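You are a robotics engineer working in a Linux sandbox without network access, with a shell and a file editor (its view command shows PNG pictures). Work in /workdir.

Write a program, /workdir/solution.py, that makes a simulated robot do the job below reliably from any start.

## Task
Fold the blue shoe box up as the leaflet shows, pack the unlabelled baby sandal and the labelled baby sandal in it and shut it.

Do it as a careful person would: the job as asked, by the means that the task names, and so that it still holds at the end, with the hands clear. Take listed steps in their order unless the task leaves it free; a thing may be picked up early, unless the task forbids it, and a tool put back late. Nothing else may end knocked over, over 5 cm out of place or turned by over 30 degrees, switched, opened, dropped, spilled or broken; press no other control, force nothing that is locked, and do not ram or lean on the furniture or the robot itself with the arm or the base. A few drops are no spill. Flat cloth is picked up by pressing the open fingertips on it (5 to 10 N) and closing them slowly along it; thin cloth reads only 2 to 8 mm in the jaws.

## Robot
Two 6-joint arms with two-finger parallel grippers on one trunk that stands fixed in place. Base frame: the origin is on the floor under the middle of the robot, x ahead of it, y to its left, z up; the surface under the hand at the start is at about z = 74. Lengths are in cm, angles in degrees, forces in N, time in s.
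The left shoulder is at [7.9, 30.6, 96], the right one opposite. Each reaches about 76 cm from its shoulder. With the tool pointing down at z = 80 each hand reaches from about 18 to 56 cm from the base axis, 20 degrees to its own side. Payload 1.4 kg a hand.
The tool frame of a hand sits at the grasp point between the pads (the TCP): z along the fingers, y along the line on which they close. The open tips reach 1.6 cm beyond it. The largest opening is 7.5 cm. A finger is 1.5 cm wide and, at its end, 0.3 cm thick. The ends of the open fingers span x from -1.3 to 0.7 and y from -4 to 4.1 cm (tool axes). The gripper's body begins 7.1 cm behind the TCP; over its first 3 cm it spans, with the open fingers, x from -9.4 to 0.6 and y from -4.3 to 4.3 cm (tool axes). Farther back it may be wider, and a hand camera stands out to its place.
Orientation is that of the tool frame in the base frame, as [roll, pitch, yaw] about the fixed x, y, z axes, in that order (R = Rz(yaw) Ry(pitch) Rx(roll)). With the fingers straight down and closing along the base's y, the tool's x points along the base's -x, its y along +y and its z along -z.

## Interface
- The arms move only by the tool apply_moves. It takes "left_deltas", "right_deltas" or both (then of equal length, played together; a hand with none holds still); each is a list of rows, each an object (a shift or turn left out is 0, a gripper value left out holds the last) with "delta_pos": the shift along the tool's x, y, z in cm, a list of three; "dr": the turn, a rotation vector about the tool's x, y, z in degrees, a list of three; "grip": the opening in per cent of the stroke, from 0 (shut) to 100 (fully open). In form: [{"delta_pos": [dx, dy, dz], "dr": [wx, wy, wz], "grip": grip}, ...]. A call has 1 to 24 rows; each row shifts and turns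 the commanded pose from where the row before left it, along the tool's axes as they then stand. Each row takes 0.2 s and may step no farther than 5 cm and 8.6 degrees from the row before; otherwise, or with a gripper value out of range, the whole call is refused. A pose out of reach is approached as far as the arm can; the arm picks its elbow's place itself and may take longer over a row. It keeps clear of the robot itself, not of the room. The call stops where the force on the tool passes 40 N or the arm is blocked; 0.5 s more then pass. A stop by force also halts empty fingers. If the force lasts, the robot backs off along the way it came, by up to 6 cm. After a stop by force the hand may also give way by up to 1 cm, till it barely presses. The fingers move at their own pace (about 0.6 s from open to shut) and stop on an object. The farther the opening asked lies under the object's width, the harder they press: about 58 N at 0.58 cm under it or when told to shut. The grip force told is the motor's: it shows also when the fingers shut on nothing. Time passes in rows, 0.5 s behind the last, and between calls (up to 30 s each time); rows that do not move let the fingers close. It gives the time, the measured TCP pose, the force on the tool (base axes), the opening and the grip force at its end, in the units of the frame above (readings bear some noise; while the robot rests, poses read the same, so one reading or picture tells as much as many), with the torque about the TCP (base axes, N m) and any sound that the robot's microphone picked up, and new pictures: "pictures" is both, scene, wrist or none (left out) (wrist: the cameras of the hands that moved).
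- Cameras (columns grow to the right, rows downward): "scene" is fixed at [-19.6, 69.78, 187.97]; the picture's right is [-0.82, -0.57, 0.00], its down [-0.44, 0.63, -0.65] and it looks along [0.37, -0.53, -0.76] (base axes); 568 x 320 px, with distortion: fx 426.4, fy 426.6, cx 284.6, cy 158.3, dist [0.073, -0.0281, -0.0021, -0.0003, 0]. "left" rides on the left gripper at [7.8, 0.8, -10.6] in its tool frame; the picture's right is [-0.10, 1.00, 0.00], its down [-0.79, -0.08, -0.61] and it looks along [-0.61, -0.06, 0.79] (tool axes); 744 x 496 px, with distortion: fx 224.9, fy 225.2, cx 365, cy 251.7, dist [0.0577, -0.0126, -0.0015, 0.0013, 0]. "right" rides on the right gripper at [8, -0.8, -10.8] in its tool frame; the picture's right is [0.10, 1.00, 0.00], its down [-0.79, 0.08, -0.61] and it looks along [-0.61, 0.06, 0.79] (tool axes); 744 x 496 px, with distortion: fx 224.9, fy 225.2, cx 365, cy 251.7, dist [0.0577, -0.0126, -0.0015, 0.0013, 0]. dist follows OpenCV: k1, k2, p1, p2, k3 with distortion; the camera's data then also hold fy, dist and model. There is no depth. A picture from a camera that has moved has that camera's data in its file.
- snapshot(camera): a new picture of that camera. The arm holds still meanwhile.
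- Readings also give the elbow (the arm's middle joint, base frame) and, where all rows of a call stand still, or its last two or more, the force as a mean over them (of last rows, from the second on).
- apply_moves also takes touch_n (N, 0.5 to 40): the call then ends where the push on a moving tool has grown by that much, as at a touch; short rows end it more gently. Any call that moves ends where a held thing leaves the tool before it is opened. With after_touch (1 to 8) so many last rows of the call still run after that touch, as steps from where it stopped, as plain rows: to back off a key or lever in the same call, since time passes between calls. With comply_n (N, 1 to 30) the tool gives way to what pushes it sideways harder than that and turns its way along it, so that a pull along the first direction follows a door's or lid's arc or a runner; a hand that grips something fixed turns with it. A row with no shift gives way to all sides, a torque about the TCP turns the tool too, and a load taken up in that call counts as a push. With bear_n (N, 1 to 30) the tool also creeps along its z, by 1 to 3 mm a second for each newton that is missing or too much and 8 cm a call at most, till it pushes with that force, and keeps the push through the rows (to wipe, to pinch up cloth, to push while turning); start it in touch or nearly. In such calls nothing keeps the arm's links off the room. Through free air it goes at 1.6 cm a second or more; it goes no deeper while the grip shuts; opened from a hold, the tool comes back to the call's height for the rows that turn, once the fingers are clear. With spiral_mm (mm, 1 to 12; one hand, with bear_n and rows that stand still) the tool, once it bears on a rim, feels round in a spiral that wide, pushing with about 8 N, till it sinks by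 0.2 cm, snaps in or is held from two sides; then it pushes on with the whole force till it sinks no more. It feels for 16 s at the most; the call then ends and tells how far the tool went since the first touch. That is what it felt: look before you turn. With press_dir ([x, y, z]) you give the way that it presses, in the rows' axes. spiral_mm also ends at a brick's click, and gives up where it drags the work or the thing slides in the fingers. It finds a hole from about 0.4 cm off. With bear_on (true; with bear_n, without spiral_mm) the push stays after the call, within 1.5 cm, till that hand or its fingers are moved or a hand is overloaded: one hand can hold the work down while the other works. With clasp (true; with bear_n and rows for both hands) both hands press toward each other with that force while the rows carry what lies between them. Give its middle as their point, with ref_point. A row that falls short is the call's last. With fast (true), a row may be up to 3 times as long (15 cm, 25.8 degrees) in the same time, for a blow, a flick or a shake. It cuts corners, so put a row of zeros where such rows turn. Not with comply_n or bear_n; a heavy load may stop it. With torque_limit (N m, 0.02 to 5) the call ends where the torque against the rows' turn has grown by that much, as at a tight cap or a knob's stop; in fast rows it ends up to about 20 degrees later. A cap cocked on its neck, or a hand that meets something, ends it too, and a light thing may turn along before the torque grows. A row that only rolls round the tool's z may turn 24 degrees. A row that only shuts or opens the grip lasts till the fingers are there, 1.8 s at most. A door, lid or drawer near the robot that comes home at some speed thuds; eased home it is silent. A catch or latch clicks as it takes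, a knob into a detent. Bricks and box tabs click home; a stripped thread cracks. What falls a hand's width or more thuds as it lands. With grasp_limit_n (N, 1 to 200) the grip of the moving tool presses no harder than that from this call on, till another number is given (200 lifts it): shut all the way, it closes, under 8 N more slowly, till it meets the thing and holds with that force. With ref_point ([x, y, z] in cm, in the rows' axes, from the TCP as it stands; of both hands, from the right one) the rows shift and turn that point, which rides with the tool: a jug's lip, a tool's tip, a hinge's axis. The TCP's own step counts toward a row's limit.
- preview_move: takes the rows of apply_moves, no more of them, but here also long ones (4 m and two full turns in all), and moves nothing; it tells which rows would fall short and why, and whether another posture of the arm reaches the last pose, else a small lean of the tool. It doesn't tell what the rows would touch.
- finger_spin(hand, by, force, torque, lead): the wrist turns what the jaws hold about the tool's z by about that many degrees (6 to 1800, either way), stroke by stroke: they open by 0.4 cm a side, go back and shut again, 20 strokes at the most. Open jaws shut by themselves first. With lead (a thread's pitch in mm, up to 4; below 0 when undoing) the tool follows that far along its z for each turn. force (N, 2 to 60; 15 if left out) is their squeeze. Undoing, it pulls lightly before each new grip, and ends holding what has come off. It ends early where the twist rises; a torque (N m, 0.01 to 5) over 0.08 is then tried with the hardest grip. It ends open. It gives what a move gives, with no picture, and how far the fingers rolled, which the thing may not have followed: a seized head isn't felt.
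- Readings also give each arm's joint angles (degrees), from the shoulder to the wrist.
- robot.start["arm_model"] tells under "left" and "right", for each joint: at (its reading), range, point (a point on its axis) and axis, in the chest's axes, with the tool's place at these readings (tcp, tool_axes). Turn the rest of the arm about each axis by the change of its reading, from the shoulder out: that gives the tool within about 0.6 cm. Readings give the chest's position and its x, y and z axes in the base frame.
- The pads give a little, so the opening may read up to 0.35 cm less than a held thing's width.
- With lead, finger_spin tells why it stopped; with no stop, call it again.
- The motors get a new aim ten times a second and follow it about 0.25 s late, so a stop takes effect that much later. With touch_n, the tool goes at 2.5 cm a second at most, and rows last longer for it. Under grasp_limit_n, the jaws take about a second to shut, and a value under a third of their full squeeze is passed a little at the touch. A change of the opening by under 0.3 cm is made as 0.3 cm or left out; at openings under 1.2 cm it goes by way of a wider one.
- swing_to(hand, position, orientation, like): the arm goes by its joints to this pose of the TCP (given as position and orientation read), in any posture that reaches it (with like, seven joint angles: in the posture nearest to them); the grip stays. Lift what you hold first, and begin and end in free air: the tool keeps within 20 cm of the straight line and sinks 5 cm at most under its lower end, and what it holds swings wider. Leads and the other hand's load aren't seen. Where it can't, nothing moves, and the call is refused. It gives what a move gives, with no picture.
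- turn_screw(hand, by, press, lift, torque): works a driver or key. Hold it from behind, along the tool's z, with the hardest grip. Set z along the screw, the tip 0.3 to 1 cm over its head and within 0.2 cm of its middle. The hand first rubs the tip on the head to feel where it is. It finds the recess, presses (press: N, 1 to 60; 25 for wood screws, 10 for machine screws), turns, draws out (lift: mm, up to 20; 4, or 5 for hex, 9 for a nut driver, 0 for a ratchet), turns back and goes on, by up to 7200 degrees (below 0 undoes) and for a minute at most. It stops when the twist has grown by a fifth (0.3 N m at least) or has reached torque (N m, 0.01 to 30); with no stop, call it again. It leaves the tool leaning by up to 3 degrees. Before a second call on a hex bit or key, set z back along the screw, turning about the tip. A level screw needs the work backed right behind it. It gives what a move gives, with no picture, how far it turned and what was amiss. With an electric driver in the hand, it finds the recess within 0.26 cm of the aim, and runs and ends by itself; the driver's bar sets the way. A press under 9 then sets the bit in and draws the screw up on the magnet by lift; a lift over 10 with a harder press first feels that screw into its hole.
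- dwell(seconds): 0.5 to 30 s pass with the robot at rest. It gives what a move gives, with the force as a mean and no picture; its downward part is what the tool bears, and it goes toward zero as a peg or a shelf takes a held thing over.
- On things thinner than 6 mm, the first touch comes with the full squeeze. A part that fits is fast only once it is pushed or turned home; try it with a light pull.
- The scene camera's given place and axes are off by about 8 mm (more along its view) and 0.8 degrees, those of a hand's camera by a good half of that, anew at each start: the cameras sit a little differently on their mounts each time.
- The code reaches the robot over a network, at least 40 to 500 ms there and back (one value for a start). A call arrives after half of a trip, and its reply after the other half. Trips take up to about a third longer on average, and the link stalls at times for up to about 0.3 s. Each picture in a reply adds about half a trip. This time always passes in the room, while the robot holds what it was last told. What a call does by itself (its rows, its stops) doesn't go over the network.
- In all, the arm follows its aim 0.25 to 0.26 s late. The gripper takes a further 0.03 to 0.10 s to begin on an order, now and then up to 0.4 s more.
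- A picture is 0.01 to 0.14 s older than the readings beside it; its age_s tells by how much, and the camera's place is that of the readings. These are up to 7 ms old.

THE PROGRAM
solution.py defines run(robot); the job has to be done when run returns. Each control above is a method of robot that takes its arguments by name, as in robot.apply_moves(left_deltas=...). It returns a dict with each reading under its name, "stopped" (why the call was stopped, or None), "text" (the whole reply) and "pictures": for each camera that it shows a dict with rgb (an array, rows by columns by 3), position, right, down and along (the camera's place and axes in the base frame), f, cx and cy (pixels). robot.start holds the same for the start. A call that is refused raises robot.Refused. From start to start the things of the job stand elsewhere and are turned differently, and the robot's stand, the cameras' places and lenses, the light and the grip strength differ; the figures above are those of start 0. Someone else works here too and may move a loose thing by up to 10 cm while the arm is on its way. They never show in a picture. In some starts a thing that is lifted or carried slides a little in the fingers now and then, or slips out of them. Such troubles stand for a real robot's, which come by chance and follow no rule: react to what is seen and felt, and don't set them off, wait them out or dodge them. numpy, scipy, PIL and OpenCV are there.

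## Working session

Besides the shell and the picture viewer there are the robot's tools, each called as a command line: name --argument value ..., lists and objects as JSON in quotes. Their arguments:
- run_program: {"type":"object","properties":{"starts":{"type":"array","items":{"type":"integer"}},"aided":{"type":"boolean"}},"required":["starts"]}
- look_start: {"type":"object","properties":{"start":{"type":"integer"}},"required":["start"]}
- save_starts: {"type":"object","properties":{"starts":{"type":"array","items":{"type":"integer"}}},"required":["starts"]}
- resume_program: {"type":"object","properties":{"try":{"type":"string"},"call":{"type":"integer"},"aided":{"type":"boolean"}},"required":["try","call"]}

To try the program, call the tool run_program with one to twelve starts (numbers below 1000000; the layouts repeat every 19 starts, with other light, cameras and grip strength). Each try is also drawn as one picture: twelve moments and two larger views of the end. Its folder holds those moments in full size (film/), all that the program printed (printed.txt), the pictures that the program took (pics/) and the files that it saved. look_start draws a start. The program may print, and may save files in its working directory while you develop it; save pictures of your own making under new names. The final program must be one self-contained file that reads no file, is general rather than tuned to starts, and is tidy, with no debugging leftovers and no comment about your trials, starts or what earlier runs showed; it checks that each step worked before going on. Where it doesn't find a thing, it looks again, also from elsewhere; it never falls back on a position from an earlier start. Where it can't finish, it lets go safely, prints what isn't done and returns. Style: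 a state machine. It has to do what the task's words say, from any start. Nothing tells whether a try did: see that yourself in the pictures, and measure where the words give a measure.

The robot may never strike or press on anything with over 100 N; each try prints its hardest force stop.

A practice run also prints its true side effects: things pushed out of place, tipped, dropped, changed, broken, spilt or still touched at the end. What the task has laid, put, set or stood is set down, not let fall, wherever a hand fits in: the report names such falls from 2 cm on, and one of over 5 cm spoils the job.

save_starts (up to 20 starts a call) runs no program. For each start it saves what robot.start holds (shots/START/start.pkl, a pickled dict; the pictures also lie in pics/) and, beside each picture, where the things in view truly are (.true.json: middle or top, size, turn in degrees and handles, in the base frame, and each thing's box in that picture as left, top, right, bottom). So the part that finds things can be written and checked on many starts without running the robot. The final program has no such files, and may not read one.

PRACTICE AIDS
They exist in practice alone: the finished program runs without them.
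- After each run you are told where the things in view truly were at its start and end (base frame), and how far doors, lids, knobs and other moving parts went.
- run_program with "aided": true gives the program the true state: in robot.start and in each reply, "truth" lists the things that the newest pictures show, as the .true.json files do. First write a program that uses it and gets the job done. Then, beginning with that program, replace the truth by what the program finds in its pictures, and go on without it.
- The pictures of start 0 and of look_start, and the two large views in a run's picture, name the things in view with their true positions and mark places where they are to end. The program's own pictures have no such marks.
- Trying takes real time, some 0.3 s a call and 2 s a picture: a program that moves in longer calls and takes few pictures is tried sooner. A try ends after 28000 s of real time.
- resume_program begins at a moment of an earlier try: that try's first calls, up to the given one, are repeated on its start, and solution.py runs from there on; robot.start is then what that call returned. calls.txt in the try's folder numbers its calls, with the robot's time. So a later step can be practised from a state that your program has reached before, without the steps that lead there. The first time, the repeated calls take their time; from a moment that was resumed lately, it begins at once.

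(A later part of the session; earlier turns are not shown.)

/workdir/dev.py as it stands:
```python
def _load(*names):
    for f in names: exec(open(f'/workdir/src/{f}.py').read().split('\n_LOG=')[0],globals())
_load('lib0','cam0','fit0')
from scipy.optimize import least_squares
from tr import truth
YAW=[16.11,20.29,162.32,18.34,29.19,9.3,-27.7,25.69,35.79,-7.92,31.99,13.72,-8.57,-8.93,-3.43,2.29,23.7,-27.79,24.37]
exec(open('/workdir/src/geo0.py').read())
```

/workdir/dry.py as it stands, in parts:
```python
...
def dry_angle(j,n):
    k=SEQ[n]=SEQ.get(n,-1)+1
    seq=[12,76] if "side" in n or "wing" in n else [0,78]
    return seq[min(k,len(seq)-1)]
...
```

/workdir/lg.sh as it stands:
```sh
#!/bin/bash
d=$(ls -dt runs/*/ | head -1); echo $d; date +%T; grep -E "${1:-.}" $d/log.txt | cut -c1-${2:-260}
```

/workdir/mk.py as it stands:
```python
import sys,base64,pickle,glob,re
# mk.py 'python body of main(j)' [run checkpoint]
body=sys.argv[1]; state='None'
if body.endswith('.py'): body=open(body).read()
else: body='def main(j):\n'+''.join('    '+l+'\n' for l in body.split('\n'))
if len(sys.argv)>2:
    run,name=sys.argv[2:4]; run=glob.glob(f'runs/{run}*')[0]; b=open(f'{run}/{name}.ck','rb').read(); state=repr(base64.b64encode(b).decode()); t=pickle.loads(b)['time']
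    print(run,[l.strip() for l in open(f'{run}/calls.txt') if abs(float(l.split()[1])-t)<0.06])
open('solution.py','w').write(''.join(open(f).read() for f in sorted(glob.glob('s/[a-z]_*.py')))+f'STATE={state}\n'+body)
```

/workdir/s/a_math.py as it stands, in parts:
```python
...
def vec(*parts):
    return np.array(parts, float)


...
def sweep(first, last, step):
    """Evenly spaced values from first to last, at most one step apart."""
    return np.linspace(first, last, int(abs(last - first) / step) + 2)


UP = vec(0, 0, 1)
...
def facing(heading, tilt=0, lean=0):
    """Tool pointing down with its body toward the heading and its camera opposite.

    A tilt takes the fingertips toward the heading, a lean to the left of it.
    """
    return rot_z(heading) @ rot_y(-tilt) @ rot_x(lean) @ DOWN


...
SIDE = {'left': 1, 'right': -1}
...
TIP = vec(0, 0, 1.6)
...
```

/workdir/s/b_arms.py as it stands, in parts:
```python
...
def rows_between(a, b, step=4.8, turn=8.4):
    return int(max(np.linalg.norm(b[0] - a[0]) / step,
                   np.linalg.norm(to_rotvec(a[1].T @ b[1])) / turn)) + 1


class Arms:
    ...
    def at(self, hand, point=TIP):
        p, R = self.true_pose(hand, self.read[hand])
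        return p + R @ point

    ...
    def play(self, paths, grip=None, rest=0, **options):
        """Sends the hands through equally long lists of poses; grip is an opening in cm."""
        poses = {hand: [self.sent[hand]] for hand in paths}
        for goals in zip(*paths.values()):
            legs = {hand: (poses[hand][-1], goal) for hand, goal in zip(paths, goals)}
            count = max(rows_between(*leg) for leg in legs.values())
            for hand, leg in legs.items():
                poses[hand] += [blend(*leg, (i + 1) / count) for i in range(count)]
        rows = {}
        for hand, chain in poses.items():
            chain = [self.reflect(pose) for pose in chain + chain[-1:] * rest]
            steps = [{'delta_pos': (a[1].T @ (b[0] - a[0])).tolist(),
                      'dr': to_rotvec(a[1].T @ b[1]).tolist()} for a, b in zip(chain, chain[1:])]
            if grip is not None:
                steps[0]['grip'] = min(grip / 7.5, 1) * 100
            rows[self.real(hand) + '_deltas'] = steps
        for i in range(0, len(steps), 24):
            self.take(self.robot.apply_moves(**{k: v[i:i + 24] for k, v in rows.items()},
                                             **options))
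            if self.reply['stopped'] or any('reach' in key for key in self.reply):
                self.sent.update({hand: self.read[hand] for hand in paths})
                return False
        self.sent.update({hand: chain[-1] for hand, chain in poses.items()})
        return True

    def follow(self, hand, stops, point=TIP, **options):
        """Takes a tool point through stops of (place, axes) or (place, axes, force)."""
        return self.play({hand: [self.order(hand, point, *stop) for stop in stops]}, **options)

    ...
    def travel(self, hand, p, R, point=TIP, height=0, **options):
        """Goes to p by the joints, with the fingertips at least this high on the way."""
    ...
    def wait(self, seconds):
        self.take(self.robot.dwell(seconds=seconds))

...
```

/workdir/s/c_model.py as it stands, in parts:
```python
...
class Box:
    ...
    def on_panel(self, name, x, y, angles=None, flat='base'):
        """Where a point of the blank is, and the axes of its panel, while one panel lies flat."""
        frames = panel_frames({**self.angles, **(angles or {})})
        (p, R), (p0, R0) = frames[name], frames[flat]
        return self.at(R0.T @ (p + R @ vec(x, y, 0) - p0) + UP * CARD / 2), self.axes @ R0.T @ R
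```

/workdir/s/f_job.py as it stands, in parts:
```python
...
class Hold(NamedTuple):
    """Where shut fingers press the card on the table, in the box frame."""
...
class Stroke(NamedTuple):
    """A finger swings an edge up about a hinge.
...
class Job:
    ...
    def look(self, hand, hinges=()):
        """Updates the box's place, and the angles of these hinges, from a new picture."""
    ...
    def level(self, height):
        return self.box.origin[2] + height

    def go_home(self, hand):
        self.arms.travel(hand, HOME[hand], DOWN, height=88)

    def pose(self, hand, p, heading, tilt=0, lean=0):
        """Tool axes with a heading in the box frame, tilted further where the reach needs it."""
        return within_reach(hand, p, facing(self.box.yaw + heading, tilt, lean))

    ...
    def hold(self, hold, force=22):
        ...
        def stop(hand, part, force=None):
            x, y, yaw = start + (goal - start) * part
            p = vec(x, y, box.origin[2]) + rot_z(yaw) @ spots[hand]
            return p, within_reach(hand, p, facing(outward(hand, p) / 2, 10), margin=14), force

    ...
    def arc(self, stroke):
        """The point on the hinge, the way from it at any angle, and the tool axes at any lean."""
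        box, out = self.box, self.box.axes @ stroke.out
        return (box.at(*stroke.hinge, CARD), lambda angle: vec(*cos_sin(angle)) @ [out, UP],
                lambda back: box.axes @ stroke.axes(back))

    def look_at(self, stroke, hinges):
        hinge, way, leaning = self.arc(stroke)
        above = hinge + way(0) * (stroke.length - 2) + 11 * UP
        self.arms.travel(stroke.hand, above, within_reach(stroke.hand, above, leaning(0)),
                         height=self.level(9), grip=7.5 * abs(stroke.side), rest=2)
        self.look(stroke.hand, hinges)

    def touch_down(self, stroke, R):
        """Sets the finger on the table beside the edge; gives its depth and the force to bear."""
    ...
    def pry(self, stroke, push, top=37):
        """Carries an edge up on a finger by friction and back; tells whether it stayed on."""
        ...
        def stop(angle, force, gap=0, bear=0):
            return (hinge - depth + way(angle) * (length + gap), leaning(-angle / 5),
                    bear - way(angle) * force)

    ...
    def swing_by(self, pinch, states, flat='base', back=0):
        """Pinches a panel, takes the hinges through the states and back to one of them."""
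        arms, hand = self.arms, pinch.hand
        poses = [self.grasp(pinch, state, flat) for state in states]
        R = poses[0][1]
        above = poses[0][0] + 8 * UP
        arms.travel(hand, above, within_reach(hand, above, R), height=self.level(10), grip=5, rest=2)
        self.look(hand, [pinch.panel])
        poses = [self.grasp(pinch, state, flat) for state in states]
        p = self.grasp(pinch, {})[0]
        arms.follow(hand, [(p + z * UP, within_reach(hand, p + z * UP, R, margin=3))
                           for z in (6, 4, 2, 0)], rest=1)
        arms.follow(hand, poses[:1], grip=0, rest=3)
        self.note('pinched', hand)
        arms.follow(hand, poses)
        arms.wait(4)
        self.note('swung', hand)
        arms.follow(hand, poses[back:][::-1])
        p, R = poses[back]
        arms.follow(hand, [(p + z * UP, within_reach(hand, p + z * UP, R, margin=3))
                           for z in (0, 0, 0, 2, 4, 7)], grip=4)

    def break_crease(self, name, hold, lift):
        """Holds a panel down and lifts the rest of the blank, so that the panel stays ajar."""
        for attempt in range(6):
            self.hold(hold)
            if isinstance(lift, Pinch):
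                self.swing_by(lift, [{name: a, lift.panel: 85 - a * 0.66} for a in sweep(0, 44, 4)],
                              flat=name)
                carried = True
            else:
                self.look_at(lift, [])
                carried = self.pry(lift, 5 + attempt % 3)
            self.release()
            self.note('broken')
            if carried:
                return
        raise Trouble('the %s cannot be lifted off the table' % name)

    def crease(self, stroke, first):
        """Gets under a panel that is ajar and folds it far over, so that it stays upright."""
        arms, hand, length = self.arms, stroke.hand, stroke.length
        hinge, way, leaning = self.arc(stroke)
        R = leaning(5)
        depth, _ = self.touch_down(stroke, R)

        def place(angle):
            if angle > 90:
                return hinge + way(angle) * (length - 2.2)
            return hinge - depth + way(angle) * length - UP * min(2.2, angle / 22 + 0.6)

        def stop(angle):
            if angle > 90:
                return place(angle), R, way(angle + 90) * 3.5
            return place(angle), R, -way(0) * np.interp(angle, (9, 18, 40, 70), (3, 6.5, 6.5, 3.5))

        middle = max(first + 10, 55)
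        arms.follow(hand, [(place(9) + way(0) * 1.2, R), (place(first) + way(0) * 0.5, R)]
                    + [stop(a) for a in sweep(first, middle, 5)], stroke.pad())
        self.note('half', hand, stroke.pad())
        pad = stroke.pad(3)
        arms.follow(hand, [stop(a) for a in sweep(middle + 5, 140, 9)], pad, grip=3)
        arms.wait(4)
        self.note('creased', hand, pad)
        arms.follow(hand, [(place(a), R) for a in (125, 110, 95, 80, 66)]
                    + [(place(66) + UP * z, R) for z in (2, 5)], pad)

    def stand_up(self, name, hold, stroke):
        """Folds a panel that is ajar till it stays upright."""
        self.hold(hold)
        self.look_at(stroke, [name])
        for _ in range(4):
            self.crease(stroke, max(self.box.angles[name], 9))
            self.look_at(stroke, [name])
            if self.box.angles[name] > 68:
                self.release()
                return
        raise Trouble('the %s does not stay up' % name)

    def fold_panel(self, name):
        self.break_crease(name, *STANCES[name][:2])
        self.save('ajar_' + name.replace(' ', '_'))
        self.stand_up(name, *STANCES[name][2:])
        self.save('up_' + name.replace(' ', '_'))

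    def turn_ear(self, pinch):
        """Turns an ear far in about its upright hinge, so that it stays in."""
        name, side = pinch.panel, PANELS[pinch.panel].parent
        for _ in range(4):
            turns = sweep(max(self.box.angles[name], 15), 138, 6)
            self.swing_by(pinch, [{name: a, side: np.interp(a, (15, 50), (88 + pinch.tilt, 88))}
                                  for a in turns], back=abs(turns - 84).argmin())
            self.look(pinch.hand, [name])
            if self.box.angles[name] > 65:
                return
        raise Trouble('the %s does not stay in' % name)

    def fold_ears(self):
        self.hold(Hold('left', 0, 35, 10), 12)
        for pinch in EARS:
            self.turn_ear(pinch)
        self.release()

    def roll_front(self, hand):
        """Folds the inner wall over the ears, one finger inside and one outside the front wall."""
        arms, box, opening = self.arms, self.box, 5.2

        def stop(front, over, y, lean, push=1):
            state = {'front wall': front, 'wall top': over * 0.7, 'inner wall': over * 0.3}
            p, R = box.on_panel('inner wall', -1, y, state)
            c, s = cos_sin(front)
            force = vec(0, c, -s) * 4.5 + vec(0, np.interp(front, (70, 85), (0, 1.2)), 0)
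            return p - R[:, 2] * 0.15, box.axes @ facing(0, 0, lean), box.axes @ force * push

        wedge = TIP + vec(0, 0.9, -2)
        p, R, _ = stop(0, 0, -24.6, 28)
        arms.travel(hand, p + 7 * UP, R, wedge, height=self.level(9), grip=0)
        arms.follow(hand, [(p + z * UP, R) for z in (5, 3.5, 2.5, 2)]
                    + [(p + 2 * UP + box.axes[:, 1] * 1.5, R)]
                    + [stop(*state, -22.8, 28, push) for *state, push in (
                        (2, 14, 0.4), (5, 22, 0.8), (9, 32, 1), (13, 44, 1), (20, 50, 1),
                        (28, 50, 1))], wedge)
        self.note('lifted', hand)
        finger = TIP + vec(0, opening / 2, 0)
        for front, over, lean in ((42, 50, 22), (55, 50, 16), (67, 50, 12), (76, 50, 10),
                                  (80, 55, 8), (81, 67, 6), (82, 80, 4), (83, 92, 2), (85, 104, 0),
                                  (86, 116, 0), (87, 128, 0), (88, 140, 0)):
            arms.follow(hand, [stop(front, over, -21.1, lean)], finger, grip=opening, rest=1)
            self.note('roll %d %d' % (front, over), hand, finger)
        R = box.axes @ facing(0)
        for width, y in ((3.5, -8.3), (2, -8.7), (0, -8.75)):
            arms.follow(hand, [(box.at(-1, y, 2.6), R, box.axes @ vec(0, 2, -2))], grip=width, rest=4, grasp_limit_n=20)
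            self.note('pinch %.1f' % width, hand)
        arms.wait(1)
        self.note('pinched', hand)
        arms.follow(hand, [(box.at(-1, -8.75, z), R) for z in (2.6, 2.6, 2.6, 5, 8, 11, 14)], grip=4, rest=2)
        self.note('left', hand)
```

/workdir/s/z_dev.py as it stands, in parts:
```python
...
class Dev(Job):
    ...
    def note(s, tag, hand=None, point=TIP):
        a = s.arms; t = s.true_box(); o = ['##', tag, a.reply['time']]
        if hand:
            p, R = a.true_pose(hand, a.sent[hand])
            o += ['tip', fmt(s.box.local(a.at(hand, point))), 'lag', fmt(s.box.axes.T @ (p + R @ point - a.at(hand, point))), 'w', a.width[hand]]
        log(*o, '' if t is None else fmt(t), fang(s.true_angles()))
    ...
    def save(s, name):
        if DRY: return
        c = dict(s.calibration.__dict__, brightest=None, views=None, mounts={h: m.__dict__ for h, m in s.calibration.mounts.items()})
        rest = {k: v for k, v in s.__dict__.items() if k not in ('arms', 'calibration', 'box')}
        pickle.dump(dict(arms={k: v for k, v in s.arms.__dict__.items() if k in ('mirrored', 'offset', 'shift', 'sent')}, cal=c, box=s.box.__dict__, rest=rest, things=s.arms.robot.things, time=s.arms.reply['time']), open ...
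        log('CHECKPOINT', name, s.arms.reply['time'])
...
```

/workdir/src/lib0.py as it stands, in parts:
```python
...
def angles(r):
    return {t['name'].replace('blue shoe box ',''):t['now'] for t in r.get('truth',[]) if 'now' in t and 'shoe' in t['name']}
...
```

```bash
cd /workdir; python3 - <<'E'
s=open('s/f_job.py').read()
s=s.replace("""        arms.follow(hand, [stop(a) for a in sweep(middle + 5, 140, 9)], pad, grip=3)
        arms.wait(4)
""","""        arms.follow(hand, [stop(a) for a in sweep(middle + 5, 140, 9)]
                    + [(place(143), R, -way(0) * push * 0.4 - UP * push) for push in (6, 9, 12.5)],
                    pad, grip=3)
        arms.wait(2)
""").replace("arms.follow(hand, [(place(a), R) for a in (125, 110, 95, 80, 66)]\n                    + [(place(66) + UP * z, R) for z in (2, 5)], pad)",
"arms.follow(hand, [(place(140), R, -UP * 5)] + [(place(a), R) for a in (135, 120, 105, 90, 72)]\n                    + [(place(72) + UP * z, R) for z in (2, 5)], pad)")
s=s.replace("if self.box.angles[name] > 68:","if self.box.angles[name] > 81:")
open('s/f_job.py','w').write(s)
E
sed -i 's/seq=\[12,76\]/seq=[12,86]/' dry.py
cat > m1.py <<'E'
def main(j):
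    for h in SIDE: j.go_home(h)
    for n in ('near side', 'far side'): j.fold_panel(n)
    j.fold_ears(); j.save('ears')
    st = Stroke('right', (0, -9.05), (0, -22.8), -90, 15)
    j.hold(Hold('left', -0.5, 4.5, -10, 20, -14))
    j.look_at(st, [])
    ok = j.pry(st, 5.5); j.note('pried %s' % ok)
    st = Stroke('right', (0, -9.05), (0, -22.7), 0)
    j.look_at(st, ['front wall'])
    j.save('ajar_front')
    j.roll_front('right')
    j.look('right')
    j.save('front')
E
python3 mk.py m1.py 028 placed; python3 dry.py 15 | uniq | head -30
```

```text
runs/028_start15 ['30 62.4 s apply_moves']
hold:803 | card 0.9 ('left', 'plate')
roll_front:1045 | card 0.9 ('right', 'f2up')
dry ok 119 calls 301 s
```

resume_program --try "028_start15" --call 30 --aided true

```text
start 15: the program ran to its end; ended at 453 s after 164 calls; force stops 0; side effects: bx box is still touched; picture: runs/045_start15/film.png
truly, at the start (base frame, cm): blue shoe box middle [36.0, -11.9, 74.1], turned 2.0 degrees; unlabelled baby sandal middle [31.0, 37.4, 76.6], turned -78.0 degrees; blue shoe box inside top [36.0, -11.7, 74.2], turned 2.0 degrees; labelled baby sandal middle [30.4, -47.1, 76.6], turned 114.0 degrees; folded child t-shirt middle [35.1, 60.8, 79.1], turned -90.0 degrees; blue shoe box lid flap middle [34.5, 23.9, 74.1], turned to 0.0 degrees (shut 90.0, open 0.0); folded child t-shirt middle [35.3, 61.5, 77.1], turned -89.0 degrees; folded child t-shirt middle [34.1, 60.9, 75.0], turned -91.0 degrees; tape dispenser middle [-7.0, -73.0, 99.6], turned -160.0 degrees; blue shoe box lid middle [35.0, 12.5, 74.1], turned to -0.0 degrees (shut 90.0, open 0.0); blue shoe box left lid wing middle [24.1, 12.4, 74.1], turned to -0.0 degrees (shut 90.0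, open 0.0); blue shoe box inner wall middle [36.8, -31.4, 74.1], turned to -0.0 degrees (shut 90.0, open 0.0); blue shoe box left front ear middle [24.5, -24.1, 74.1], turned to -0.0 degrees (shut 90.0, open 0.0); blue shoe box wall top middle [36.6, -27.9, 74.1], turned to -0.0 degrees (shut 90.0, open 0.0); blue shoe box right lid wing middle [45.8, 13.3, 74.1], turned to 0.0 degrees (shut 90.0, open 0.0); blue shoe box front wall middle [36.5, -24.3, 74.1], turned to -0.0 degrees (shut 90.0, open 0.0)
truly, at the end (base frame, cm): blue shoe box middle [37.8, -12.6, 74.1], turned -2.0 degrees; unlabelled baby sandal middle [31.0, 37.4, 76.6], turned -78.0 degrees; blue shoe box inside top [37.8, -12.4, 74.2], turned -2.0 degrees; labelled baby sandal middle [30.4, -47.1, 76.6], turned 114.0 degrees; blue shoe box inner wall middle [37.4, -23.6, 82.4], turned to 43.9 degrees (shut 90.0, open 0.0); blue shoe box left back ear middle [32.0, -3.0, 77.7], turned to 78.8 degrees (shut 90.0, open 0.0); blue shoe box back wall middle [38.2, -0.2, 74.1], turned to 0.1 degrees (shut 90.0, open 0.0); blue shoe box right back ear middle [44.2, -3.5, 77.8], turned to 80.8 degrees (shut 90.0, open 0.0); blue shoe box left side middle [28.8, -12.3, 77.4], turned to 84.2 degrees (shut 90.0, open 0.0); blue shoe box right side middle [46.8, -12.9, 77.4], turned to 83.1 degrees (shut 90.0, open 0.0); blue shoe box wall top middle [37.3, -25.7, 79.7], turned to 34.5 degrees (shut 90.0, open 0.0); blue shoe box left front ear middle [31.4, -21.5, 77.7], turned to 83.2 degrees (shut 90.0, open 0.0); blue shoe box front wall middle [37.4, -23.7, 76.8], turned to 51.9 degrees (shut 90.0, open 0.0); blue shoe box right front ear middle [43.6, -21.9, 77.8], turned to 82.4 degrees (shut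 90.0, open 0.0); blue shoe box lid middle [38.5, 11.8, 74.1], turned to -0.1 degrees (shut 90.0, open 0.0); blue shoe box left lid wing middle [27.7, 12.5, 74.2], turned to 1.0 degrees (shut 90.0, open 0.0)
truly, parts that move: blue shoe box lid flap turns from 90 (shut) to 0 (open) degrees: 0 at the start, -0.1 to 0.3 on the way, 0 at the end; blue shoe box lid turns from 90 (shut) to 0 (open) degrees: -0 at the start, -0.2 to 6.3 on the way, -0.1 at the end; blue shoe box left lid wing turns from 90 (shut) to 0 (open) degrees: -0 at the start, -0 to 3.9 on the way, 1 at the end; blue shoe box inner wall turns from 90 (shut) to 0 (open) degrees: -0 at the start, -0.4 to 76.5 on the way, 43.9 at the end; blue shoe box left front ear turns from 90 (shut) to 0 (open) degrees: -0 at the start, -24.2 to 135.6 on the way, 83.2 at the end; blue shoe box wall top turns from 90 (shut) to 0 (open) degrees: -0 at the start, -0 to 63.9 on the way, 34.5 at the end; blue shoe box right lid wing turns from 90 (shut) to 0 (open) degrees: 0 at the start, 0 to 1.4 on the way, 1.2 at the end; blue shoe box front wall turns from 90 (shut) to 0 (open) degrees: -0 at the start, -2.2 to 94 on the way, 51.9 at the end
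```

```bash
cd /workdir; ./lg.sh '##|!!|CHECK' 200 | sed 's/FWi=[0-9]* //; s/ 0.0) /) /' | head -70
```

```text
runs/045_start15/
03:46:37
## pushed -0.03 85.6 tip (15.1 -3.8 0.2) lag (-5.4 -0.5 -2.7) w 0.0 (39.9 -12.4 1.0) 
## pried 87.6 tip (14.8 -3.9 3.4) lag (-4.2 -0.0 -1.1) w 0.0 (39.9 -12.4 1.0 6.0) NS=6 BW=2 FS=4
## pried 90.3 tip (6.5 -4.1 12.0) lag (-0.0 -0.1 0.3) w 0.0 (39.9 -12.4 1.0) 
## broken 101.6 (39.9 -12.4 1.0) NS=2
## pushed -0.03 120.6 tip (15.1 -3.7 0.2) lag (-6.3 -0.6 -2.8) w 0.0 (39.9 -12.4 1.0) 
## pried 122.6 tip (14.8 -3.8 3.5) lag (-5.1 -0.1 -1.5) w 0.0 (39.9 -12.4 1.0 7.0) NS=7 BW=2 FS=4
## pried 125.3 tip (10.4 -3.7 14.0) lag (-4.8 -0.6 -2.1) w 0.0 (38.5 -12.4 1.0 33.0) NW=4 NS=33 BW=11 FS=10
## broken 141.9 (39.9 -12.4 1.0) NS=10
CHECKPOINT ajar_near_side 141.9
## half 162.6 tip (-13.5 -3.8 3.2) lag (5.4 0.9 1.1) w 7.5 (40.0 -12.4 1.0) NS=37
## creased 168.7 tip (-4.5 -3.8 2.8) lag (1.5 -0.4 -1.0) w 2.96 (40.1 -12.4 2.0) NFE=-15 NS=144 NBE=-15
## half 179.8 tip (-6.8 -3.6 5.0) lag (1.4 0.2 0.3) w 7.48 (40.1 -12.4 2.0) NS=108
## creased 185.2 tip (-3.8 -3.8 3.1) lag (0.8 -0.4 -1.2) w 2.98 (40.1 -12.4 2.0) NFE=-24 NS=147 NBE=-24
CHECKPOINT up_near_side 199.8
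## pinched 215.5 tip (-8.4 4.8 4.3) lag (-0.5 0.2 -0.2) w 0.16 (40.1 -12.4 2.0) NFE=-9 NS=84 NBE=-9
## swung 223.7 tip (-2.7 4.9 15.1) lag (-0.4 0.1 0.8) w 0.16 (42.2 -12.4 2.0 41.0) L=6 NFE=-9 NS=60 BW=14 NBE=-9 FS=41
## broken 238.3 (40.0 -12.5 2.0) NFE=-9 NS=83 NBE=-9 FS=9
CHECKPOINT ajar_far_side 238.3
## half 258.1 tip (13.2 -4.2 3.7) lag (-5.3 -0.2 -1.3) w 7.5 (39.9 -12.5 2.0) NFE=-9 NS=83 NBE=-9 FS=44
## creased 264.3 tip (4.7 -4.1 2.5) lag (-6.7 -1.2 -2.9) w 3.0 (39.9 -12.5 2.0) NFE=-9 FFE=-26 NS=83 NBE=-9 FBE=-26 FS=147
CHECKPOINT up_far_side 278.2
## pinched 291.9 tip (-8.3 -12.4 4.4) lag (0.5 0.1 -0.0) w 0.16 (39.9 -12.5 2.0) NFE=12 FFE=-9 NS=87 NBE=-9 FBE=-9 FS=83
## swung 301.8 tip (-7.1 -8.0 5.3) lag (0.9 2.0 -0.9) w 0.18 (39.9 -12.4 2.0 4.0) NFE=136 FFE=-9 NS=90 NBE=-9 FBE=-9 FS=86
## pinched 314.5 tip (7.6 -12.2 4.1) lag (0.2 -0.1 0.3) w 0.16 (39.7 -12.5 1.0) NFE=78 FFE=16 NS=86 NBE=-9 FBE=-9 FS=90
## swung 324.5 tip (5.8 -6.2 4.6) lag (0.5 0.2 -0.1) w 0.16 (39.4 -12.4 1.0 1.0) NFE=78 FFE=132 NS=86 NBE=-9 FBE=-10 FS=87
## pinched 337.6 tip (6.1 11.7 4.1) lag (0.9 0.7) w 0.28 (37.1 -12.8 -3.0 1.0) NFE=78 FFE=76 NS=86 NBE=-9 FBE=18 FS=92
## swung 347.6 tip (5.5 5.6 4.5) lag (0.7 0.4 -0.1) w 0.16 (37.8 -12.7 -2.0 3.0) NFE=78 FW=-2 FFE=76 NS=86 BW=3 NBE=-9 FBE=140 FS=87
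## pinched 360.3 tip (-8.2 12.6 4.6) lag (0.4 -0.3 -0.2) w 0.16 (37.7 -12.6 -2.0) NFE=78 FFE=76 NS=86 NBE=14 FBE=81 FS=83
## swung 370.2 tip (-6.8 6.2 4.7) lag (0.5 -0.3 -0.2) w 0.16 (37.7 -12.7 -2.0) NFE=78 FFE=76 NS=87 NBE=136 FBE=81 FS=83
CHECKPOINT ears 382.7
## pushed 0.09 402.4 tip (-0.2 -22.8 0.1) lag (-0.9 2.8 -0.5) w 0.0 (37.8 -12.6 -2.0) NFE=78 FFE=76 NS=86 NBE=79 FBE=81 FS=83
## pried 404.4 tip (-0.3 -22.6 2.0) lag (-0.2 2.6 0.1) w 0.0 (37.8 -12.6 -2.0) IW=6 NFE=78 WT=6 FW=3 FFE=76 NS=86 NBE=79 FBE=81 FS=83
## pried 407.1 tip (-0.4 -19.2 7.7) lag (-0.1 1.3) w 0.0 (37.8 -12.6 -2.0 0.0) IW=15 NFE=78 WT=32 FW=15 FFE=76 NS=86 NBE=79 FBE=81 FS=83
## pried True 414.2 (37.8 -12.6 -2.0) NFE=78 WT=12 FFE=76 NS=86 NBE=79 FBE=81 FS=83
CHECKPOINT ajar_front 418.0
## lifted 423.4 tip (-0.8 -16.3 7.7) lag (-0.5 1.0 0.2) w 0.0 (37.8 -12.6 -2.0) IW=12 NFE=78 WT=56 FW=14 FFE=76 NS=86 NBE=79 FBE=81 FS=83
## roll 42 50 424.6 tip (-0.9 -14.0 9.5) lag (-0.3 0.8 0.2) w 5.2 (37.8 -12.6 -2.0) IW=11 NFE=78 WT=58 FW=32 FFE=76 NS=85 NBE=79 FBE=81 FS=83
## roll 55 50 425.8 tip (-0.8 -11.6 10.2) lag (-0.3 0.5 0.1) w 5.2 (37.8 -12.6 -2.0) IW=10 NFE=80 WT=60 FW=45 FFE=78 NS=83 NBE=79 FBE=81 FS=81
## roll 67 50 426.9 tip (-0.9 -9.7 10.4) lag (-0.2 0.5 0.1) w 5.2 (37.8 -12.6 -2.0) IW=10 NFE=82 WT=61 FW=56 FFE=81 NS=82 NBE=79 FBE=81 FS=79
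## roll 76 50 428.1 tip (-0.9 -8.0 10.4) lag (-0.2 0.4 -0.1) w 5.2 (37.8 -12.6 -2.0) IW=10 NFE=84 WT=61 FW=66 FFE=83 NS=81 NBE=79 FBE=81 FS=78
## roll 80 55 429.3 tip (-0.9 -6.8 10.2) lag (-0.2 0.4 -0.3) w 5.2 (37.8 -12.6 -2.0) IW=9 NFE=86 WT=60 FW=74 FFE=85 NS=80 NBE=79 FBE=81 FS=78
## roll 81 67 430.5 tip (-0.8 -5.7 9.6) lag (-0.2 0.3 -0.5) w 5.22 (37.8 -12.6 -2.0) IW=10 NFE=87 WT=64 FW=79 FFE=89 NS=80 NBE=79 FBE=81 FS=78
## roll 82 80 431.6 tip (-0.8 -4.5 8.9) lag (-0.2 -0.1 -1.0) w 5.22 (37.8 -12.6 -2.0) IW=12 NFE=99 WT=63 FW=87 FFE=104 NS=81 NBE=79 FBE=81 FS=79
## roll 83 92 432.8 tip (-0.8 -3.7 8.2) lag (-0.2 -0.5 -1.4) w 5.22 (37.8 -12.6 -2.0) IW=17 NFE=112 WT=60 FW=93 FFE=115 NS=83 NBE=79 FBE=81 FS=81
## roll 85 104 434.0 tip (-0.8 -3.5 7.7) lag (-0.2 -0.3 -2.1) w 5.2 (37.8 -12.6 -2.0) IW=33 NFE=118 WT=50 FW=94 FFE=117 NS=82 NBE=79 FBE=81 FS=82
## roll 86 116 435.1 tip (-0.8 -3.6 7.5) lag (-0.2 -0.4 -3.0) w 5.2 (37.8 -12.6 -2.0) IW=45 NFE=117 WT=42 FW=94 FFE=117 NS=82 NBE=79 FBE=81 FS=82
## roll 87 128 436.3 tip (-0.8 -3.7 7.3) lag (-0.2 -0.7 -3.9) w 5.2 (37.8 -12.6 -2.0) IW=52 NFE=116 WT=37 FW=94 FFE=116 NS=82 NBE=79 FBE=81 FS=82
## roll 88 140 437.5 tip (-0.8 -3.7 7.2) lag (-0.3 -1.3 -4.6) w 5.2 (37.8 -12.6 -2.0) IW=56 NFE=116 WT=34 FW=94 FFE=116 NS=82 NBE=79 FBE=81 FS=82
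## pinch 3.5 439.3 tip (-0.8 -6.3 6.8) lag (-0.1 -1.1 -4.5) w 4.92 (37.8 -12.6 -2.0) IW=68 NFE=114 WT=24 FW=93 FFE=114 NS=82 NBE=79 FBE=81 FS=82
## pinch 2.0 441.1 tip (-0.7 -6.4 6.8) lag (-0.2 -1.3 -4.4) w 4.88 (37.8 -12.6 -2.0) IW=70 NFE=114 WT=23 FW=93 FFE=114 NS=82 NBE=79 FBE=81 FS=82
## pinch 0.0 448.3 tip (-0.7 -6.6 6.6) lag (-0.2 -1.2 -4.2) w 4.62 (37.8 -12.6 -2.0) IW=76 NFE=113 WT=21 FW=93 FFE=113 NS=84 NBE=79 FBE=81 FS=84
## pinched 450.0 tip (-0.7 -6.6 6.6) lag (-0.1 -1.2 -4.2) w 4.54 (37.8 -12.6 -2.0) IW=76 NFE=112 WT=21 FW=92 FFE=112 NS=84 NBE=79 FBE=81 FS=84
## left 452.6 tip (-1.2 -8.6 13.9) lag (0.2 -0.2 0.1) w 4.02 (37.8 -12.6 -2.0) IW=44 NFE=83 WT=34 FW=52 FFE=82 NS=84 NBE=79 FBE=81 FS=83
CHECKPOINT front 452.6
```

```bash
cd /workdir; python3 - <<'E'
s=open('s/f_job.py').read()
s=s.replace("""                    pad, grip=3)
        arms.wait(2)
""","""                    pad, grip=3)
        self.note('pressed', hand, pad)
        arms.wait(10)
""").replace("""        arms.follow(hand, poses)
        arms.wait(4)""","""        arms.follow(hand, poses)
        arms.wait(10)""").replace("15), 138, 6)","15), 147, 6)").replace("abs(turns - 84)","abs(turns - 90)").replace("self.pry(lift, 5 + attempt % 3)","self.pry(lift, 6.5 + attempt % 2)")
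open('s/f_job.py','w').write(s)
E
sed -i "s/    for n in ('near side', 'far side'): j.fold_panel(n)/    for n in ('near side', 'far side'): j.stand_up(n, *STANCES[n][2:]); j.note('up')\n    j.save('sides')/" m1.py
sed -i 's/seq=\[12,86\] if/seq=[12 if j.box.angles[n]<20 else 83,86] if/' dry.py
python3 mk.py m1.py 045 up_far_side; python3 dry.py 15 | uniq | head -30
```

```text
runs/045_start15 ['117 278.2 s apply_moves']
hold:803 < stand_up:984 | card 0.1 ('left', 'f1up')
touch_down:873 < crease:956 < stand_up:987 | card 0.1 ('right', 'f2up')
crease:969 < stand_up:987 | card 0.1 ('right', 'f2up')
release:810 < stand_up:990 | card 0.1 ('left', 'plate')
touch_down:873 < crease:956 < stand_up:987 | card 0.1 ('right', 'f1up')
crease:969 < stand_up:987 | card 0.1 ('right', 'f1up')
hold:803 | card 0.9 ('left', 'plate')
roll_front:1046 | card 0.9 ('right', 'f2up')
dry ok 93 calls 265 s
```

```bash
cd /workdir; python3 - <<'E'
s=open('s/f_job.py').read()
a=s.index("    def crease("); b=s.index("    def stand_up(")
s=s[:a]+'''    def crease(self, stroke, first):
        """Gets behind a panel that is ajar and folds it far over, so that it stays upright."""
        arms, hand, length, pad = self.arms, stroke.hand, stroke.length, stroke.pad(3)
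        hinge, way, leaning = self.arc(stroke)
        R, middle = leaning(5), max(first - 15, 60)

        def behind(angle):
            return hinge + way(angle) * (length - 2.2)

        if first < 60:
            depth, _ = self.touch_down(stroke, R)

            def under(angle):
                return hinge - depth + way(angle) * length - UP * min(2.2, angle / 22 + 0.6)

            arms.follow(hand, [(under(9) + way(0) * 1.2, R), (under(first) + way(0) * 0.5, R)]
                        + [(under(a), R, -way(0) * np.interp(a, (9, 18, 40, 70), (3, 6.5, 6.5, 3.5)))
                           for a in sweep(first, middle - 5, 5)], stroke.pad())
        else:
            arms.travel(hand, behind(middle) + way(0) * 3, R, pad, height=self.level(10), grip=3)
        self.note('half', hand, stroke.pad())
        arms.follow(hand, [(behind(a), R, way(a + 90) * 3.5) for a in sweep(middle, 140, 9)]
                    + [(behind(143), R, -way(0) * push * 0.4 - UP * push) for push in (6, 9, 12.5)],
                    pad, grip=3)
        self.note('pressed', hand, pad)
        arms.wait(10)
        self.note('creased', hand, pad)
        arms.follow(hand, [(behind(140), R, -UP * 5)]
                    + [(behind(a), R) for a in (135, 120, 105, 90, 72)]
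                    + [(behind(72) + UP * z, R) for z in (2, 5)], pad)

'''+s[b:]
open('s/f_job.py','w').write(s)
E
sed -i "s/    for n in ('near side', 'far side'): j.stand_up.*/    j.stand_up('near side', *STANCES['near side'][2:]); j.fold_panel('far side')/" m1.py
python3 mk.py m1.py 045 ajar_near_side; python3 dry.py 15 | uniq | head -30
```

```text
runs/045_start15 ['63 141.9 s apply_moves']
hold:803 | card 0.9 ('left', 'plate')
roll_front:1046 | card 0.9 ('right', 'f2up')
dry ok 105 calls 310 s
```

resume_program --try "045_start15" --call 63 --aided true

```text
start 15: the program ran to its end; ended at 484 s after 125 calls; force stops 0; side effects: bx box is still touched; picture: runs/046_start15/film.png
truly, at the start (base frame, cm): blue shoe box middle [36.0, -11.9, 74.1], turned 2.0 degrees; unlabelled baby sandal middle [31.0, 37.4, 76.6], turned -78.0 degrees; blue shoe box inside top [36.0, -11.7, 74.2], turned 2.0 degrees; labelled baby sandal middle [30.4, -47.1, 76.6], turned 114.0 degrees; folded child t-shirt middle [35.1, 60.8, 79.1], turned -90.0 degrees; blue shoe box lid flap middle [34.5, 23.9, 74.1], turned to 0.0 degrees (shut 90.0, open 0.0); folded child t-shirt middle [35.3, 61.5, 77.1], turned -89.0 degrees; folded child t-shirt middle [34.1, 60.9, 75.0], turned -91.0 degrees; tape dispenser middle [-7.0, -73.0, 99.6], turned -160.0 degrees; blue shoe box lid middle [35.0, 12.5, 74.1], turned to -0.0 degrees (shut 90.0, open 0.0); blue shoe box left lid wing middle [24.1, 12.4, 74.1], turned to -0.0 degrees (shut 90.0, open 0.0); blue shoe box inner wall middle [36.8, -31.4, 74.1], turned to -0.0 degrees (shut 90.0, open 0.0); blue shoe box left front ear middle [24.5, -24.1, 74.1], turned to -0.0 degrees (shut 90.0,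 open 0.0); blue shoe box wall top middle [36.6, -27.9, 74.1], turned to -0.0 degrees (shut 90.0, open 0.0); blue shoe box right lid wing middle [45.8, 13.3, 74.1], turned to 0.0 degrees (shut 90.0, open 0.0); blue shoe box front wall middle [36.5, -24.3, 74.1], turned to -0.0 degrees (shut 90.0, open 0.0)
truly, at the end (base frame, cm): blue shoe box middle [38.0, -12.6, 74.1], turned -2.0 degrees; unlabelled baby sandal middle [31.0, 37.4, 76.6], turned -78.0 degrees; blue shoe box inside top [38.0, -12.4, 74.2], turned -2.0 degrees; labelled baby sandal middle [30.4, -47.1, 76.6], turned 114.0 degrees; blue shoe box inner wall middle [37.6, -24.0, 82.3], turned to 22.3 degrees (shut 90.0, open 0.0); blue shoe box right back ear middle [44.1, -3.9, 77.5], turned to 87.8 degrees (shut 90.0, open 0.0); blue shoe box left back ear middle [32.5, -3.4, 77.6], turned to 86.5 degrees (shut 90.0, open 0.0); blue shoe box back wall middle [38.5, -0.2, 74.1], turned to 0.1 degrees (shut 90.0, open 0.0); blue shoe box right side middle [46.7, -12.9, 77.5], turned to 88.8 degrees (shut 90.0, open 0.0); blue shoe box left side middle [29.2, -12.3, 77.5], turned to 86.7 degrees (shut 90.0, open 0.0); blue shoe box wall top middle [37.6, -26.0, 79.4], turned to 55.5 degrees (shut 90.0, open 0.0); blue shoe box left front ear middle [31.8, -21.3, 77.6], turned to 86.6 degrees (shut 90.0, open 0.0); blue shoe box front wall middle [37.6, -23.9, 76.6], turned to 47.9 degrees (shut 90.0, open 0.0); blue shoe box right front ear middle [43.5, -21.7, 77.5], turned to 86.3 degrees (shut 90.0, open 0.0); blue shoe box lid middle [38.9, 11.8, 74.1], turned to -0.1 degrees (shut 90.0, open 0.0); blue shoe box right lid wing middle [49.7, 11.8, 74.2], turned to 1.1 degrees (shut 90.0, open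 0.0)
truly, parts that move: blue shoe box lid flap turns from 90 (shut) to 0 (open) degrees: 0 at the start, -0.1 to 0.4 on the way, 0 at the end; blue shoe box lid turns from 90 (shut) to 0 (open) degrees: -0 at the start, -0.2 to 6.3 on the way, -0.1 at the end; blue shoe box left lid wing turns from 90 (shut) to 0 (open) degrees: -0 at the start, -0 to 3.9 on the way, 1 at the end; blue shoe box inner wall turns from 90 (shut) to 0 (open) degrees: -0 at the start, -1.6 to 22.3 on the way, 22.3 at the end; blue shoe box left front ear turns from 90 (shut) to 0 (open) degrees: -0 at the start, -20.5 to 145.4 on the way, 86.6 at the end; blue shoe box wall top turns from 90 (shut) to 0 (open) degrees: -0 at the start, -0 to 95.1 on the way, 55.5 at the end; blue shoe box right lid wing turns from 90 (shut) to 0 (open) degrees: 0 at the start, 0 to 1.3 on the way, 1.1 at the end; blue shoe box front wall turns from 90 (shut) to 0 (open) degrees: -0 at the start, -1.7 to 89.6 on the way, 47.9 at the end
```

```bash
cd /workdir; ./lg.sh '##|!!|CHECK' 200 | grep -v -E 'half|pinched [23]' | sed 's/FWi=[0-9]* //; s/ 0.0) \([A-Z]\)/) \1/; /roll\|pinch\|pried/s/[NF]BE=[0-9]* //g' | head -70
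```

```text
runs/046_start15/
04:08:17
## pressed 167.8 tip (-4.5 -3.9 2.9) lag (1.5 -0.3 -1.1) w 2.98 (40.0 -12.4 1.0) NFE=-13 NS=143 NBE=-13
## creased 178.6 tip (-4.4 -3.9 2.8) lag (1.4 -0.3 -0.9) w 2.96 (40.0 -12.4 1.0) NFE=-20 NS=146 NBE=-20
## swung 223.1 tip (-2.8 4.9 15.1) lag (-0.3 0.1 0.9) w 0.16 (42.1 -12.4 2.0 40.0) L=6 NFE=-6 NS=60 BW=14 NBE=-6 FS=40
## broken 237.8 (40.0 -12.4 2.0) NFE=-6 NS=84 NBE=-6 FS=8
CHECKPOINT ajar_far_side 237.8
## pressed 261.0 tip (4.6 -4.1 2.6) lag (-6.7 -1.2 -2.9) w 3.06 (39.8 -12.5 1.0) NFE=-6 FFE=-17 NS=84 NBE=-6 FBE=-17 FS=145
## creased 271.7 tip (4.5 -4.1 2.4) lag (-6.6 -1.3 -2.7) w 3.08 (39.8 -12.5 1.0) NFE=-6 FFE=-29 NS=84 NBE=-6 FBE=-29 FS=149
CHECKPOINT up_far_side 286.0
CHECKPOINT sides 286.0
## swung 316.2 tip (-7.0 -5.6 4.7) lag (0.3 -0.0 -0.3) w 0.16 (39.8 -12.5 1.0 2.0) NFE=145 FFE=-13 NS=88 NBE=-6 FBE=-13 FS=88
## swung 345.6 tip (6.0 -5.7 4.7) lag (0.7 0.1 -0.3) w 0.18 (39.4 -12.5 0.0 1.0) NFE=86 FFE=139 NS=86 NBE=-6 FBE=-13 FS=89
## swung 375.1 tip (6.1 5.5 4.3) lag (0.6 0.1 0.1) w 0.16 (37.9 -12.6 -2.0 3.0) NFE=86 FFE=82 NS=86 BW=3 NBE=-6 FBE=148 FS=87
## swung 404.0 tip (-7.2 5.9 4.4) lag (0.5 -0.3 -0.0) w 0.16 (38.0 -12.7 -2.0) NFE=86 FFE=82 NS=87 NBE=145 FBE=88 FS=86
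CHECKPOINT ears 416.8
## pushed 0.11 436.4 tip (-0.2 -22.9 0.1) lag (-0.9 2.9 -0.5) w 0.0 (38.0 -12.7 -2.0) NFE=86 FFE=82 NS=87 NBE=87 FBE=88 FS=86
## pried 438.4 tip (-0.2 -22.6 1.9) lag (-0.3 2.7 0.1) w 0.0 (38.0 -12.7 -2.0) IW=5 NFE=86 WT=6 FW=3 FFE=82 NS=87 FS=86
## pried 441.1 tip (-0.3 -19.2 7.6) lag (-0.1 1.4 0.1) w 0.0 (38.0 -12.6 -2.0) IW=15 NFE=86 WT=35 FW=12 FFE=82 NS=87 FS=86
## pried True 448.3 (38.0 -12.6 -2.0) NFE=86 WT=11 FFE=82 NS=87 FS=86
CHECKPOINT ajar_front 452.3
## lifted 457.7 tip (-1.0 -16.2 7.5) lag (-0.3 0.9 0.4) w 0.0 (38.0 -12.6 -2.0) IW=12 NFE=86 WT=60 FW=11 FFE=82 NS=87 NBE=86 FBE=88 FS=86
## roll 42 50 458.9 tip (-1.0 -13.8 9.2) lag (-0.2 0.6 0.5) w 5.22 (38.0 -12.6 -2.0) IW=11 NFE=86 WT=64 FW=28 FFE=82 NS=87 FS=86
## roll 55 50 460.0 tip (-1.0 -11.7 10.0) lag (-0.1 0.5 0.3) w 5.22 (38.0 -12.6 -2.0) IW=11 NFE=86 WT=66 FW=40 FFE=82 NS=87 FS=86
## roll 67 50 461.2 tip (-1.0 -9.7 10.1) lag (-0.0 0.5 0.4) w 5.22 (38.0 -12.6 -2.0) IW=11 NFE=86 WT=70 FW=50 FFE=84 NS=87 FS=85
## roll 76 50 462.4 tip (-1.0 -8.0 10.1) lag (-0.0 0.5 0.3) w 5.22 (38.0 -12.6 -2.0) IW=10 NFE=86 WT=70 FW=60 FFE=85 NS=87 FS=84
## roll 80 55 463.5 tip (-1.0 -6.8 9.9) lag (-0.0 0.4 0.0) w 5.22 (38.0 -12.6 -2.0) IW=9 NFE=87 WT=70 FW=68 FFE=86 NS=86 FS=84
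## roll 81 67 464.7 tip (-1.0 -5.6 9.2) lag (-0.0 0.2 -0.2) w 5.22 (38.0 -12.6 -2.0) IW=9 NFE=88 WT=74 FW=75 FFE=87 NS=86 FS=84
## roll 82 80 465.9 tip (-1.0 -4.8 8.3) lag (-0.0 0.1 -0.4) w 5.24 (38.0 -12.6 -2.0) IW=10 NFE=88 WT=78 FW=79 FFE=93 NS=86 FS=84
## roll 83 92 467.1 tip (-1.0 -3.8 7.5) lag (-0.1 -0.4 -0.7) w 5.24 (38.0 -12.6 -2.0) IW=13 NFE=98 WT=77 FW=87 FFE=107 NS=87 FS=86
## roll 85 104 468.2 tip (-1.0 -3.6 7.3) lag (-0.0 -0.3 -1.7) w 5.22 (38.0 -12.6 -2.0) IW=12 NFE=101 WT=78 FW=90 FFE=111 NS=87 FS=87
## roll 86 116 469.4 tip (-0.9 -3.7 7.2) lag (-0.1 -0.3 -2.7) w 5.22 (38.0 -12.6 -2.0) IW=11 NFE=101 WT=79 FW=90 FFE=111 NS=87 FS=87
## roll 87 128 470.6 tip (-0.9 -3.7 7.2) lag (-0.1 -0.7 -3.8) w 5.22 (38.0 -12.6 -2.0) IW=11 NFE=101 WT=80 FW=90 FFE=111 NS=88 FS=87
## roll 88 140 471.8 tip (-0.9 -4.8 6.9) lag (-0.1 -0.3 -4.4) w 5.24 (38.0 -12.6 -2.0) IW=9 NFE=89 WT=93 FW=79 FFE=91 NS=90 FS=90
## pinch 3.5 473.6 tip (-1.0 -8.0 6.9) lag (0.1 0.6 -4.5) w 3.56 (38.0 -12.6 -2.0) IW=11 NFE=89 WT=92 FW=80 FFE=89 NS=90 FS=90
## pinch 2.0 475.4 tip (-1.0 -8.5 6.9) lag (0.1 0.7 -4.6) w 2.34 (38.0 -12.6 -2.0) IW=11 NFE=89 WT=92 FW=80 FFE=89 NS=90 FS=90
## pinch 0.0 479.6 tip (-0.9 -8.4 6.9) lag (-0.0 0.6 -4.6) w 0.0 (38.0 -12.6 -2.0) IW=5 NFE=89 WT=95 FW=80 FFE=89 NS=90 FS=90
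## pinched 481.3 tip (-0.9 -8.4 6.9) lag (-0.0 0.6 -4.6) w 0.0 (38.0 -12.6 -2.0) IW=5 NFE=90 WT=95 FW=80 FFE=89 NS=90 FS=90
## left 483.9 tip (-1.0 -8.8 13.7) lag (0.0 0.1 0.3) w 4.0 (38.0 -12.6 -2.0) IW=22 NFE=87 WT=56 FW=48 FFE=86 NS=87 NBE=86 FBE=88 FS=89
CHECKPOINT front 483.9
```

```bash
cd /workdir; python3 - <<'E'
s=open('s/b_arms.py').read()
s=s.replace('''        """Sends the hands through equally long lists of poses; grip is an opening in cm."""
        poses = {hand: [self.sent[hand]] for hand in paths}
        for goals in zip(*paths.values()):
            legs = {hand: (poses[hand][-1], goal) for hand, goal in zip(paths, goals)}
            count = max(rows_between(*leg) for leg in legs.values())
''','''        """Sends the hands through equally long lists of poses.

        grip is an opening in cm, or a list with one for each pose.
        """
        poses = {hand: [self.sent[hand]] for hand in paths}
        openings, grips = {}, iter([] if grip is None else np.ravel(grip))
        for goals in zip(*paths.values()):
            legs = {hand: (poses[hand][-1], goal) for hand, goal in zip(paths, goals)}
            count = max(rows_between(*leg) for leg in legs.values())
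            openings[min(map(len, poses.values())) - 1] = next(grips, None)
''').replace('''            if grip is not None:
                steps[0]['grip'] = min(grip / 7.5, 1) * 100
''','''            for i, opening in openings.items():
                if opening is not None:
                    steps[i]['grip'] = min(opening / 7.5, 1) * 100
''')
open('s/b_arms.py','w').write(s)
s=open('s/f_job.py').read()
a=s.index("    def roll_front(")
s=s[:a]+'''    def roll_front(self, hand):
        """Folds the inner wall over the ears, one finger inside and one outside the front wall."""
        arms, box = self.arms, self.box

        def stop(y, finger, front, over, lean, ahead, up):
            state = {'front wall': front, 'wall top': over * 0.7, 'inner wall': over * 0.3}
            p, R = box.on_panel('inner wall', -1, y, state)
            axes = box.axes @ facing(0, 0, lean)
            return p - R[:, 2] * 0.15 - axes @ finger, axes, box.axes @ vec(0, ahead, up)

        wedge = vec(0, 0.7, -1.3)
        R = box.axes @ facing(0, 0, 38)
        p = box.at(-1, -23.6, 0.1)
        arms.travel(hand, p + 6 * UP, R, height=self.level(9), grip=0)
        arms.follow(hand, [(p + z * UP, R) for z in (4, 2.4, 1.4, 0.7, 0.3, 0, 0)]
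                    + [stop(-22.8, wedge, *row) for row in (
                        (0, 12, 38, 1.5, 0), (3, 19, 38, 2, 1), (7, 26, 38, 2.2, 1.5),
                        (12, 32, 38, 2.4, 1.6), (18, 35, 36, 2.4, 1.2), (26, 35, 33, 2.2, 0.7),
                        (35, 35, 30, 2.2, 0.3))], rest=1)
        self.note('lifted', hand)
        for opening, *row in ((2, 48, 35, 24, 2, 0), (4, 60, 35, 20, 2, -0.3), (6, 72, 35, 16, 2, -0.5),
                              (7.5, 82, 35, 14, 2.2, -0.8), (7.5, 87, 43, 14, 3, -2),
                              (7.5, 87, 55, 14, 2.5, -3.5), (7.5, 87, 68, 14, 2, -4), (7.5, 87, 80, 14, 1.8, -4.2),
                              (7.5, 87, 92, 14, 1.5, -4.5), (6.8, 87, 104, 13, 1.5, -4.5),
                              (5.8, 87, 116, 10, 1.5, -4.5), (5, 88, 128, 6, 1.5, -4),
                              (4.2, 88, 140, 2, 1.5, -3.5), (3.2, 89, 152, 0, 1.5, -3)):
            arms.follow(hand, [stop(-20.7, vec(0, opening / 2, 0), *row)], grip=opening, rest=1)
            self.note('roll %d %d' % tuple(row[:2]), hand, TIP + vec(0, opening / 2, 0))
        R = box.axes @ facing(0)
        for width, y in ((2, -8.7), (0, -8.75)):
            arms.follow(hand, [(box.at(-1, y, 2.6), R, box.axes @ vec(0, 2, -2))], grip=width, rest=4, grasp_limit_n=20)
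            self.note('pinch %.1f' % width, hand)
        arms.wait(1)
        self.note('pinched', hand)
        arms.follow(hand, [(box.at(-1, -8.75, z), R) for z in (2.6, 2.6, 2.6, 5, 8, 11, 14)], grip=4, rest=2)
        self.note('left', hand)
'''
open('s/f_job.py','w').write(s)
E
cat > m2.py <<'E'
def main(j):
    j.roll_front('right')
    j.look('right')
    j.save('front')
E
python3 mk.py m2.py 046 ajar_front; python3 dry.py 15 | uniq | head -30
```

```text
runs/046_start15 ['167 452.3 s apply_moves']
roll_front:1050 | card 1.1 ('right', 'f2up')
roll_front:1054 | card 0.9 ('right', 'f2up')
dry ok 21 calls 27 s
```

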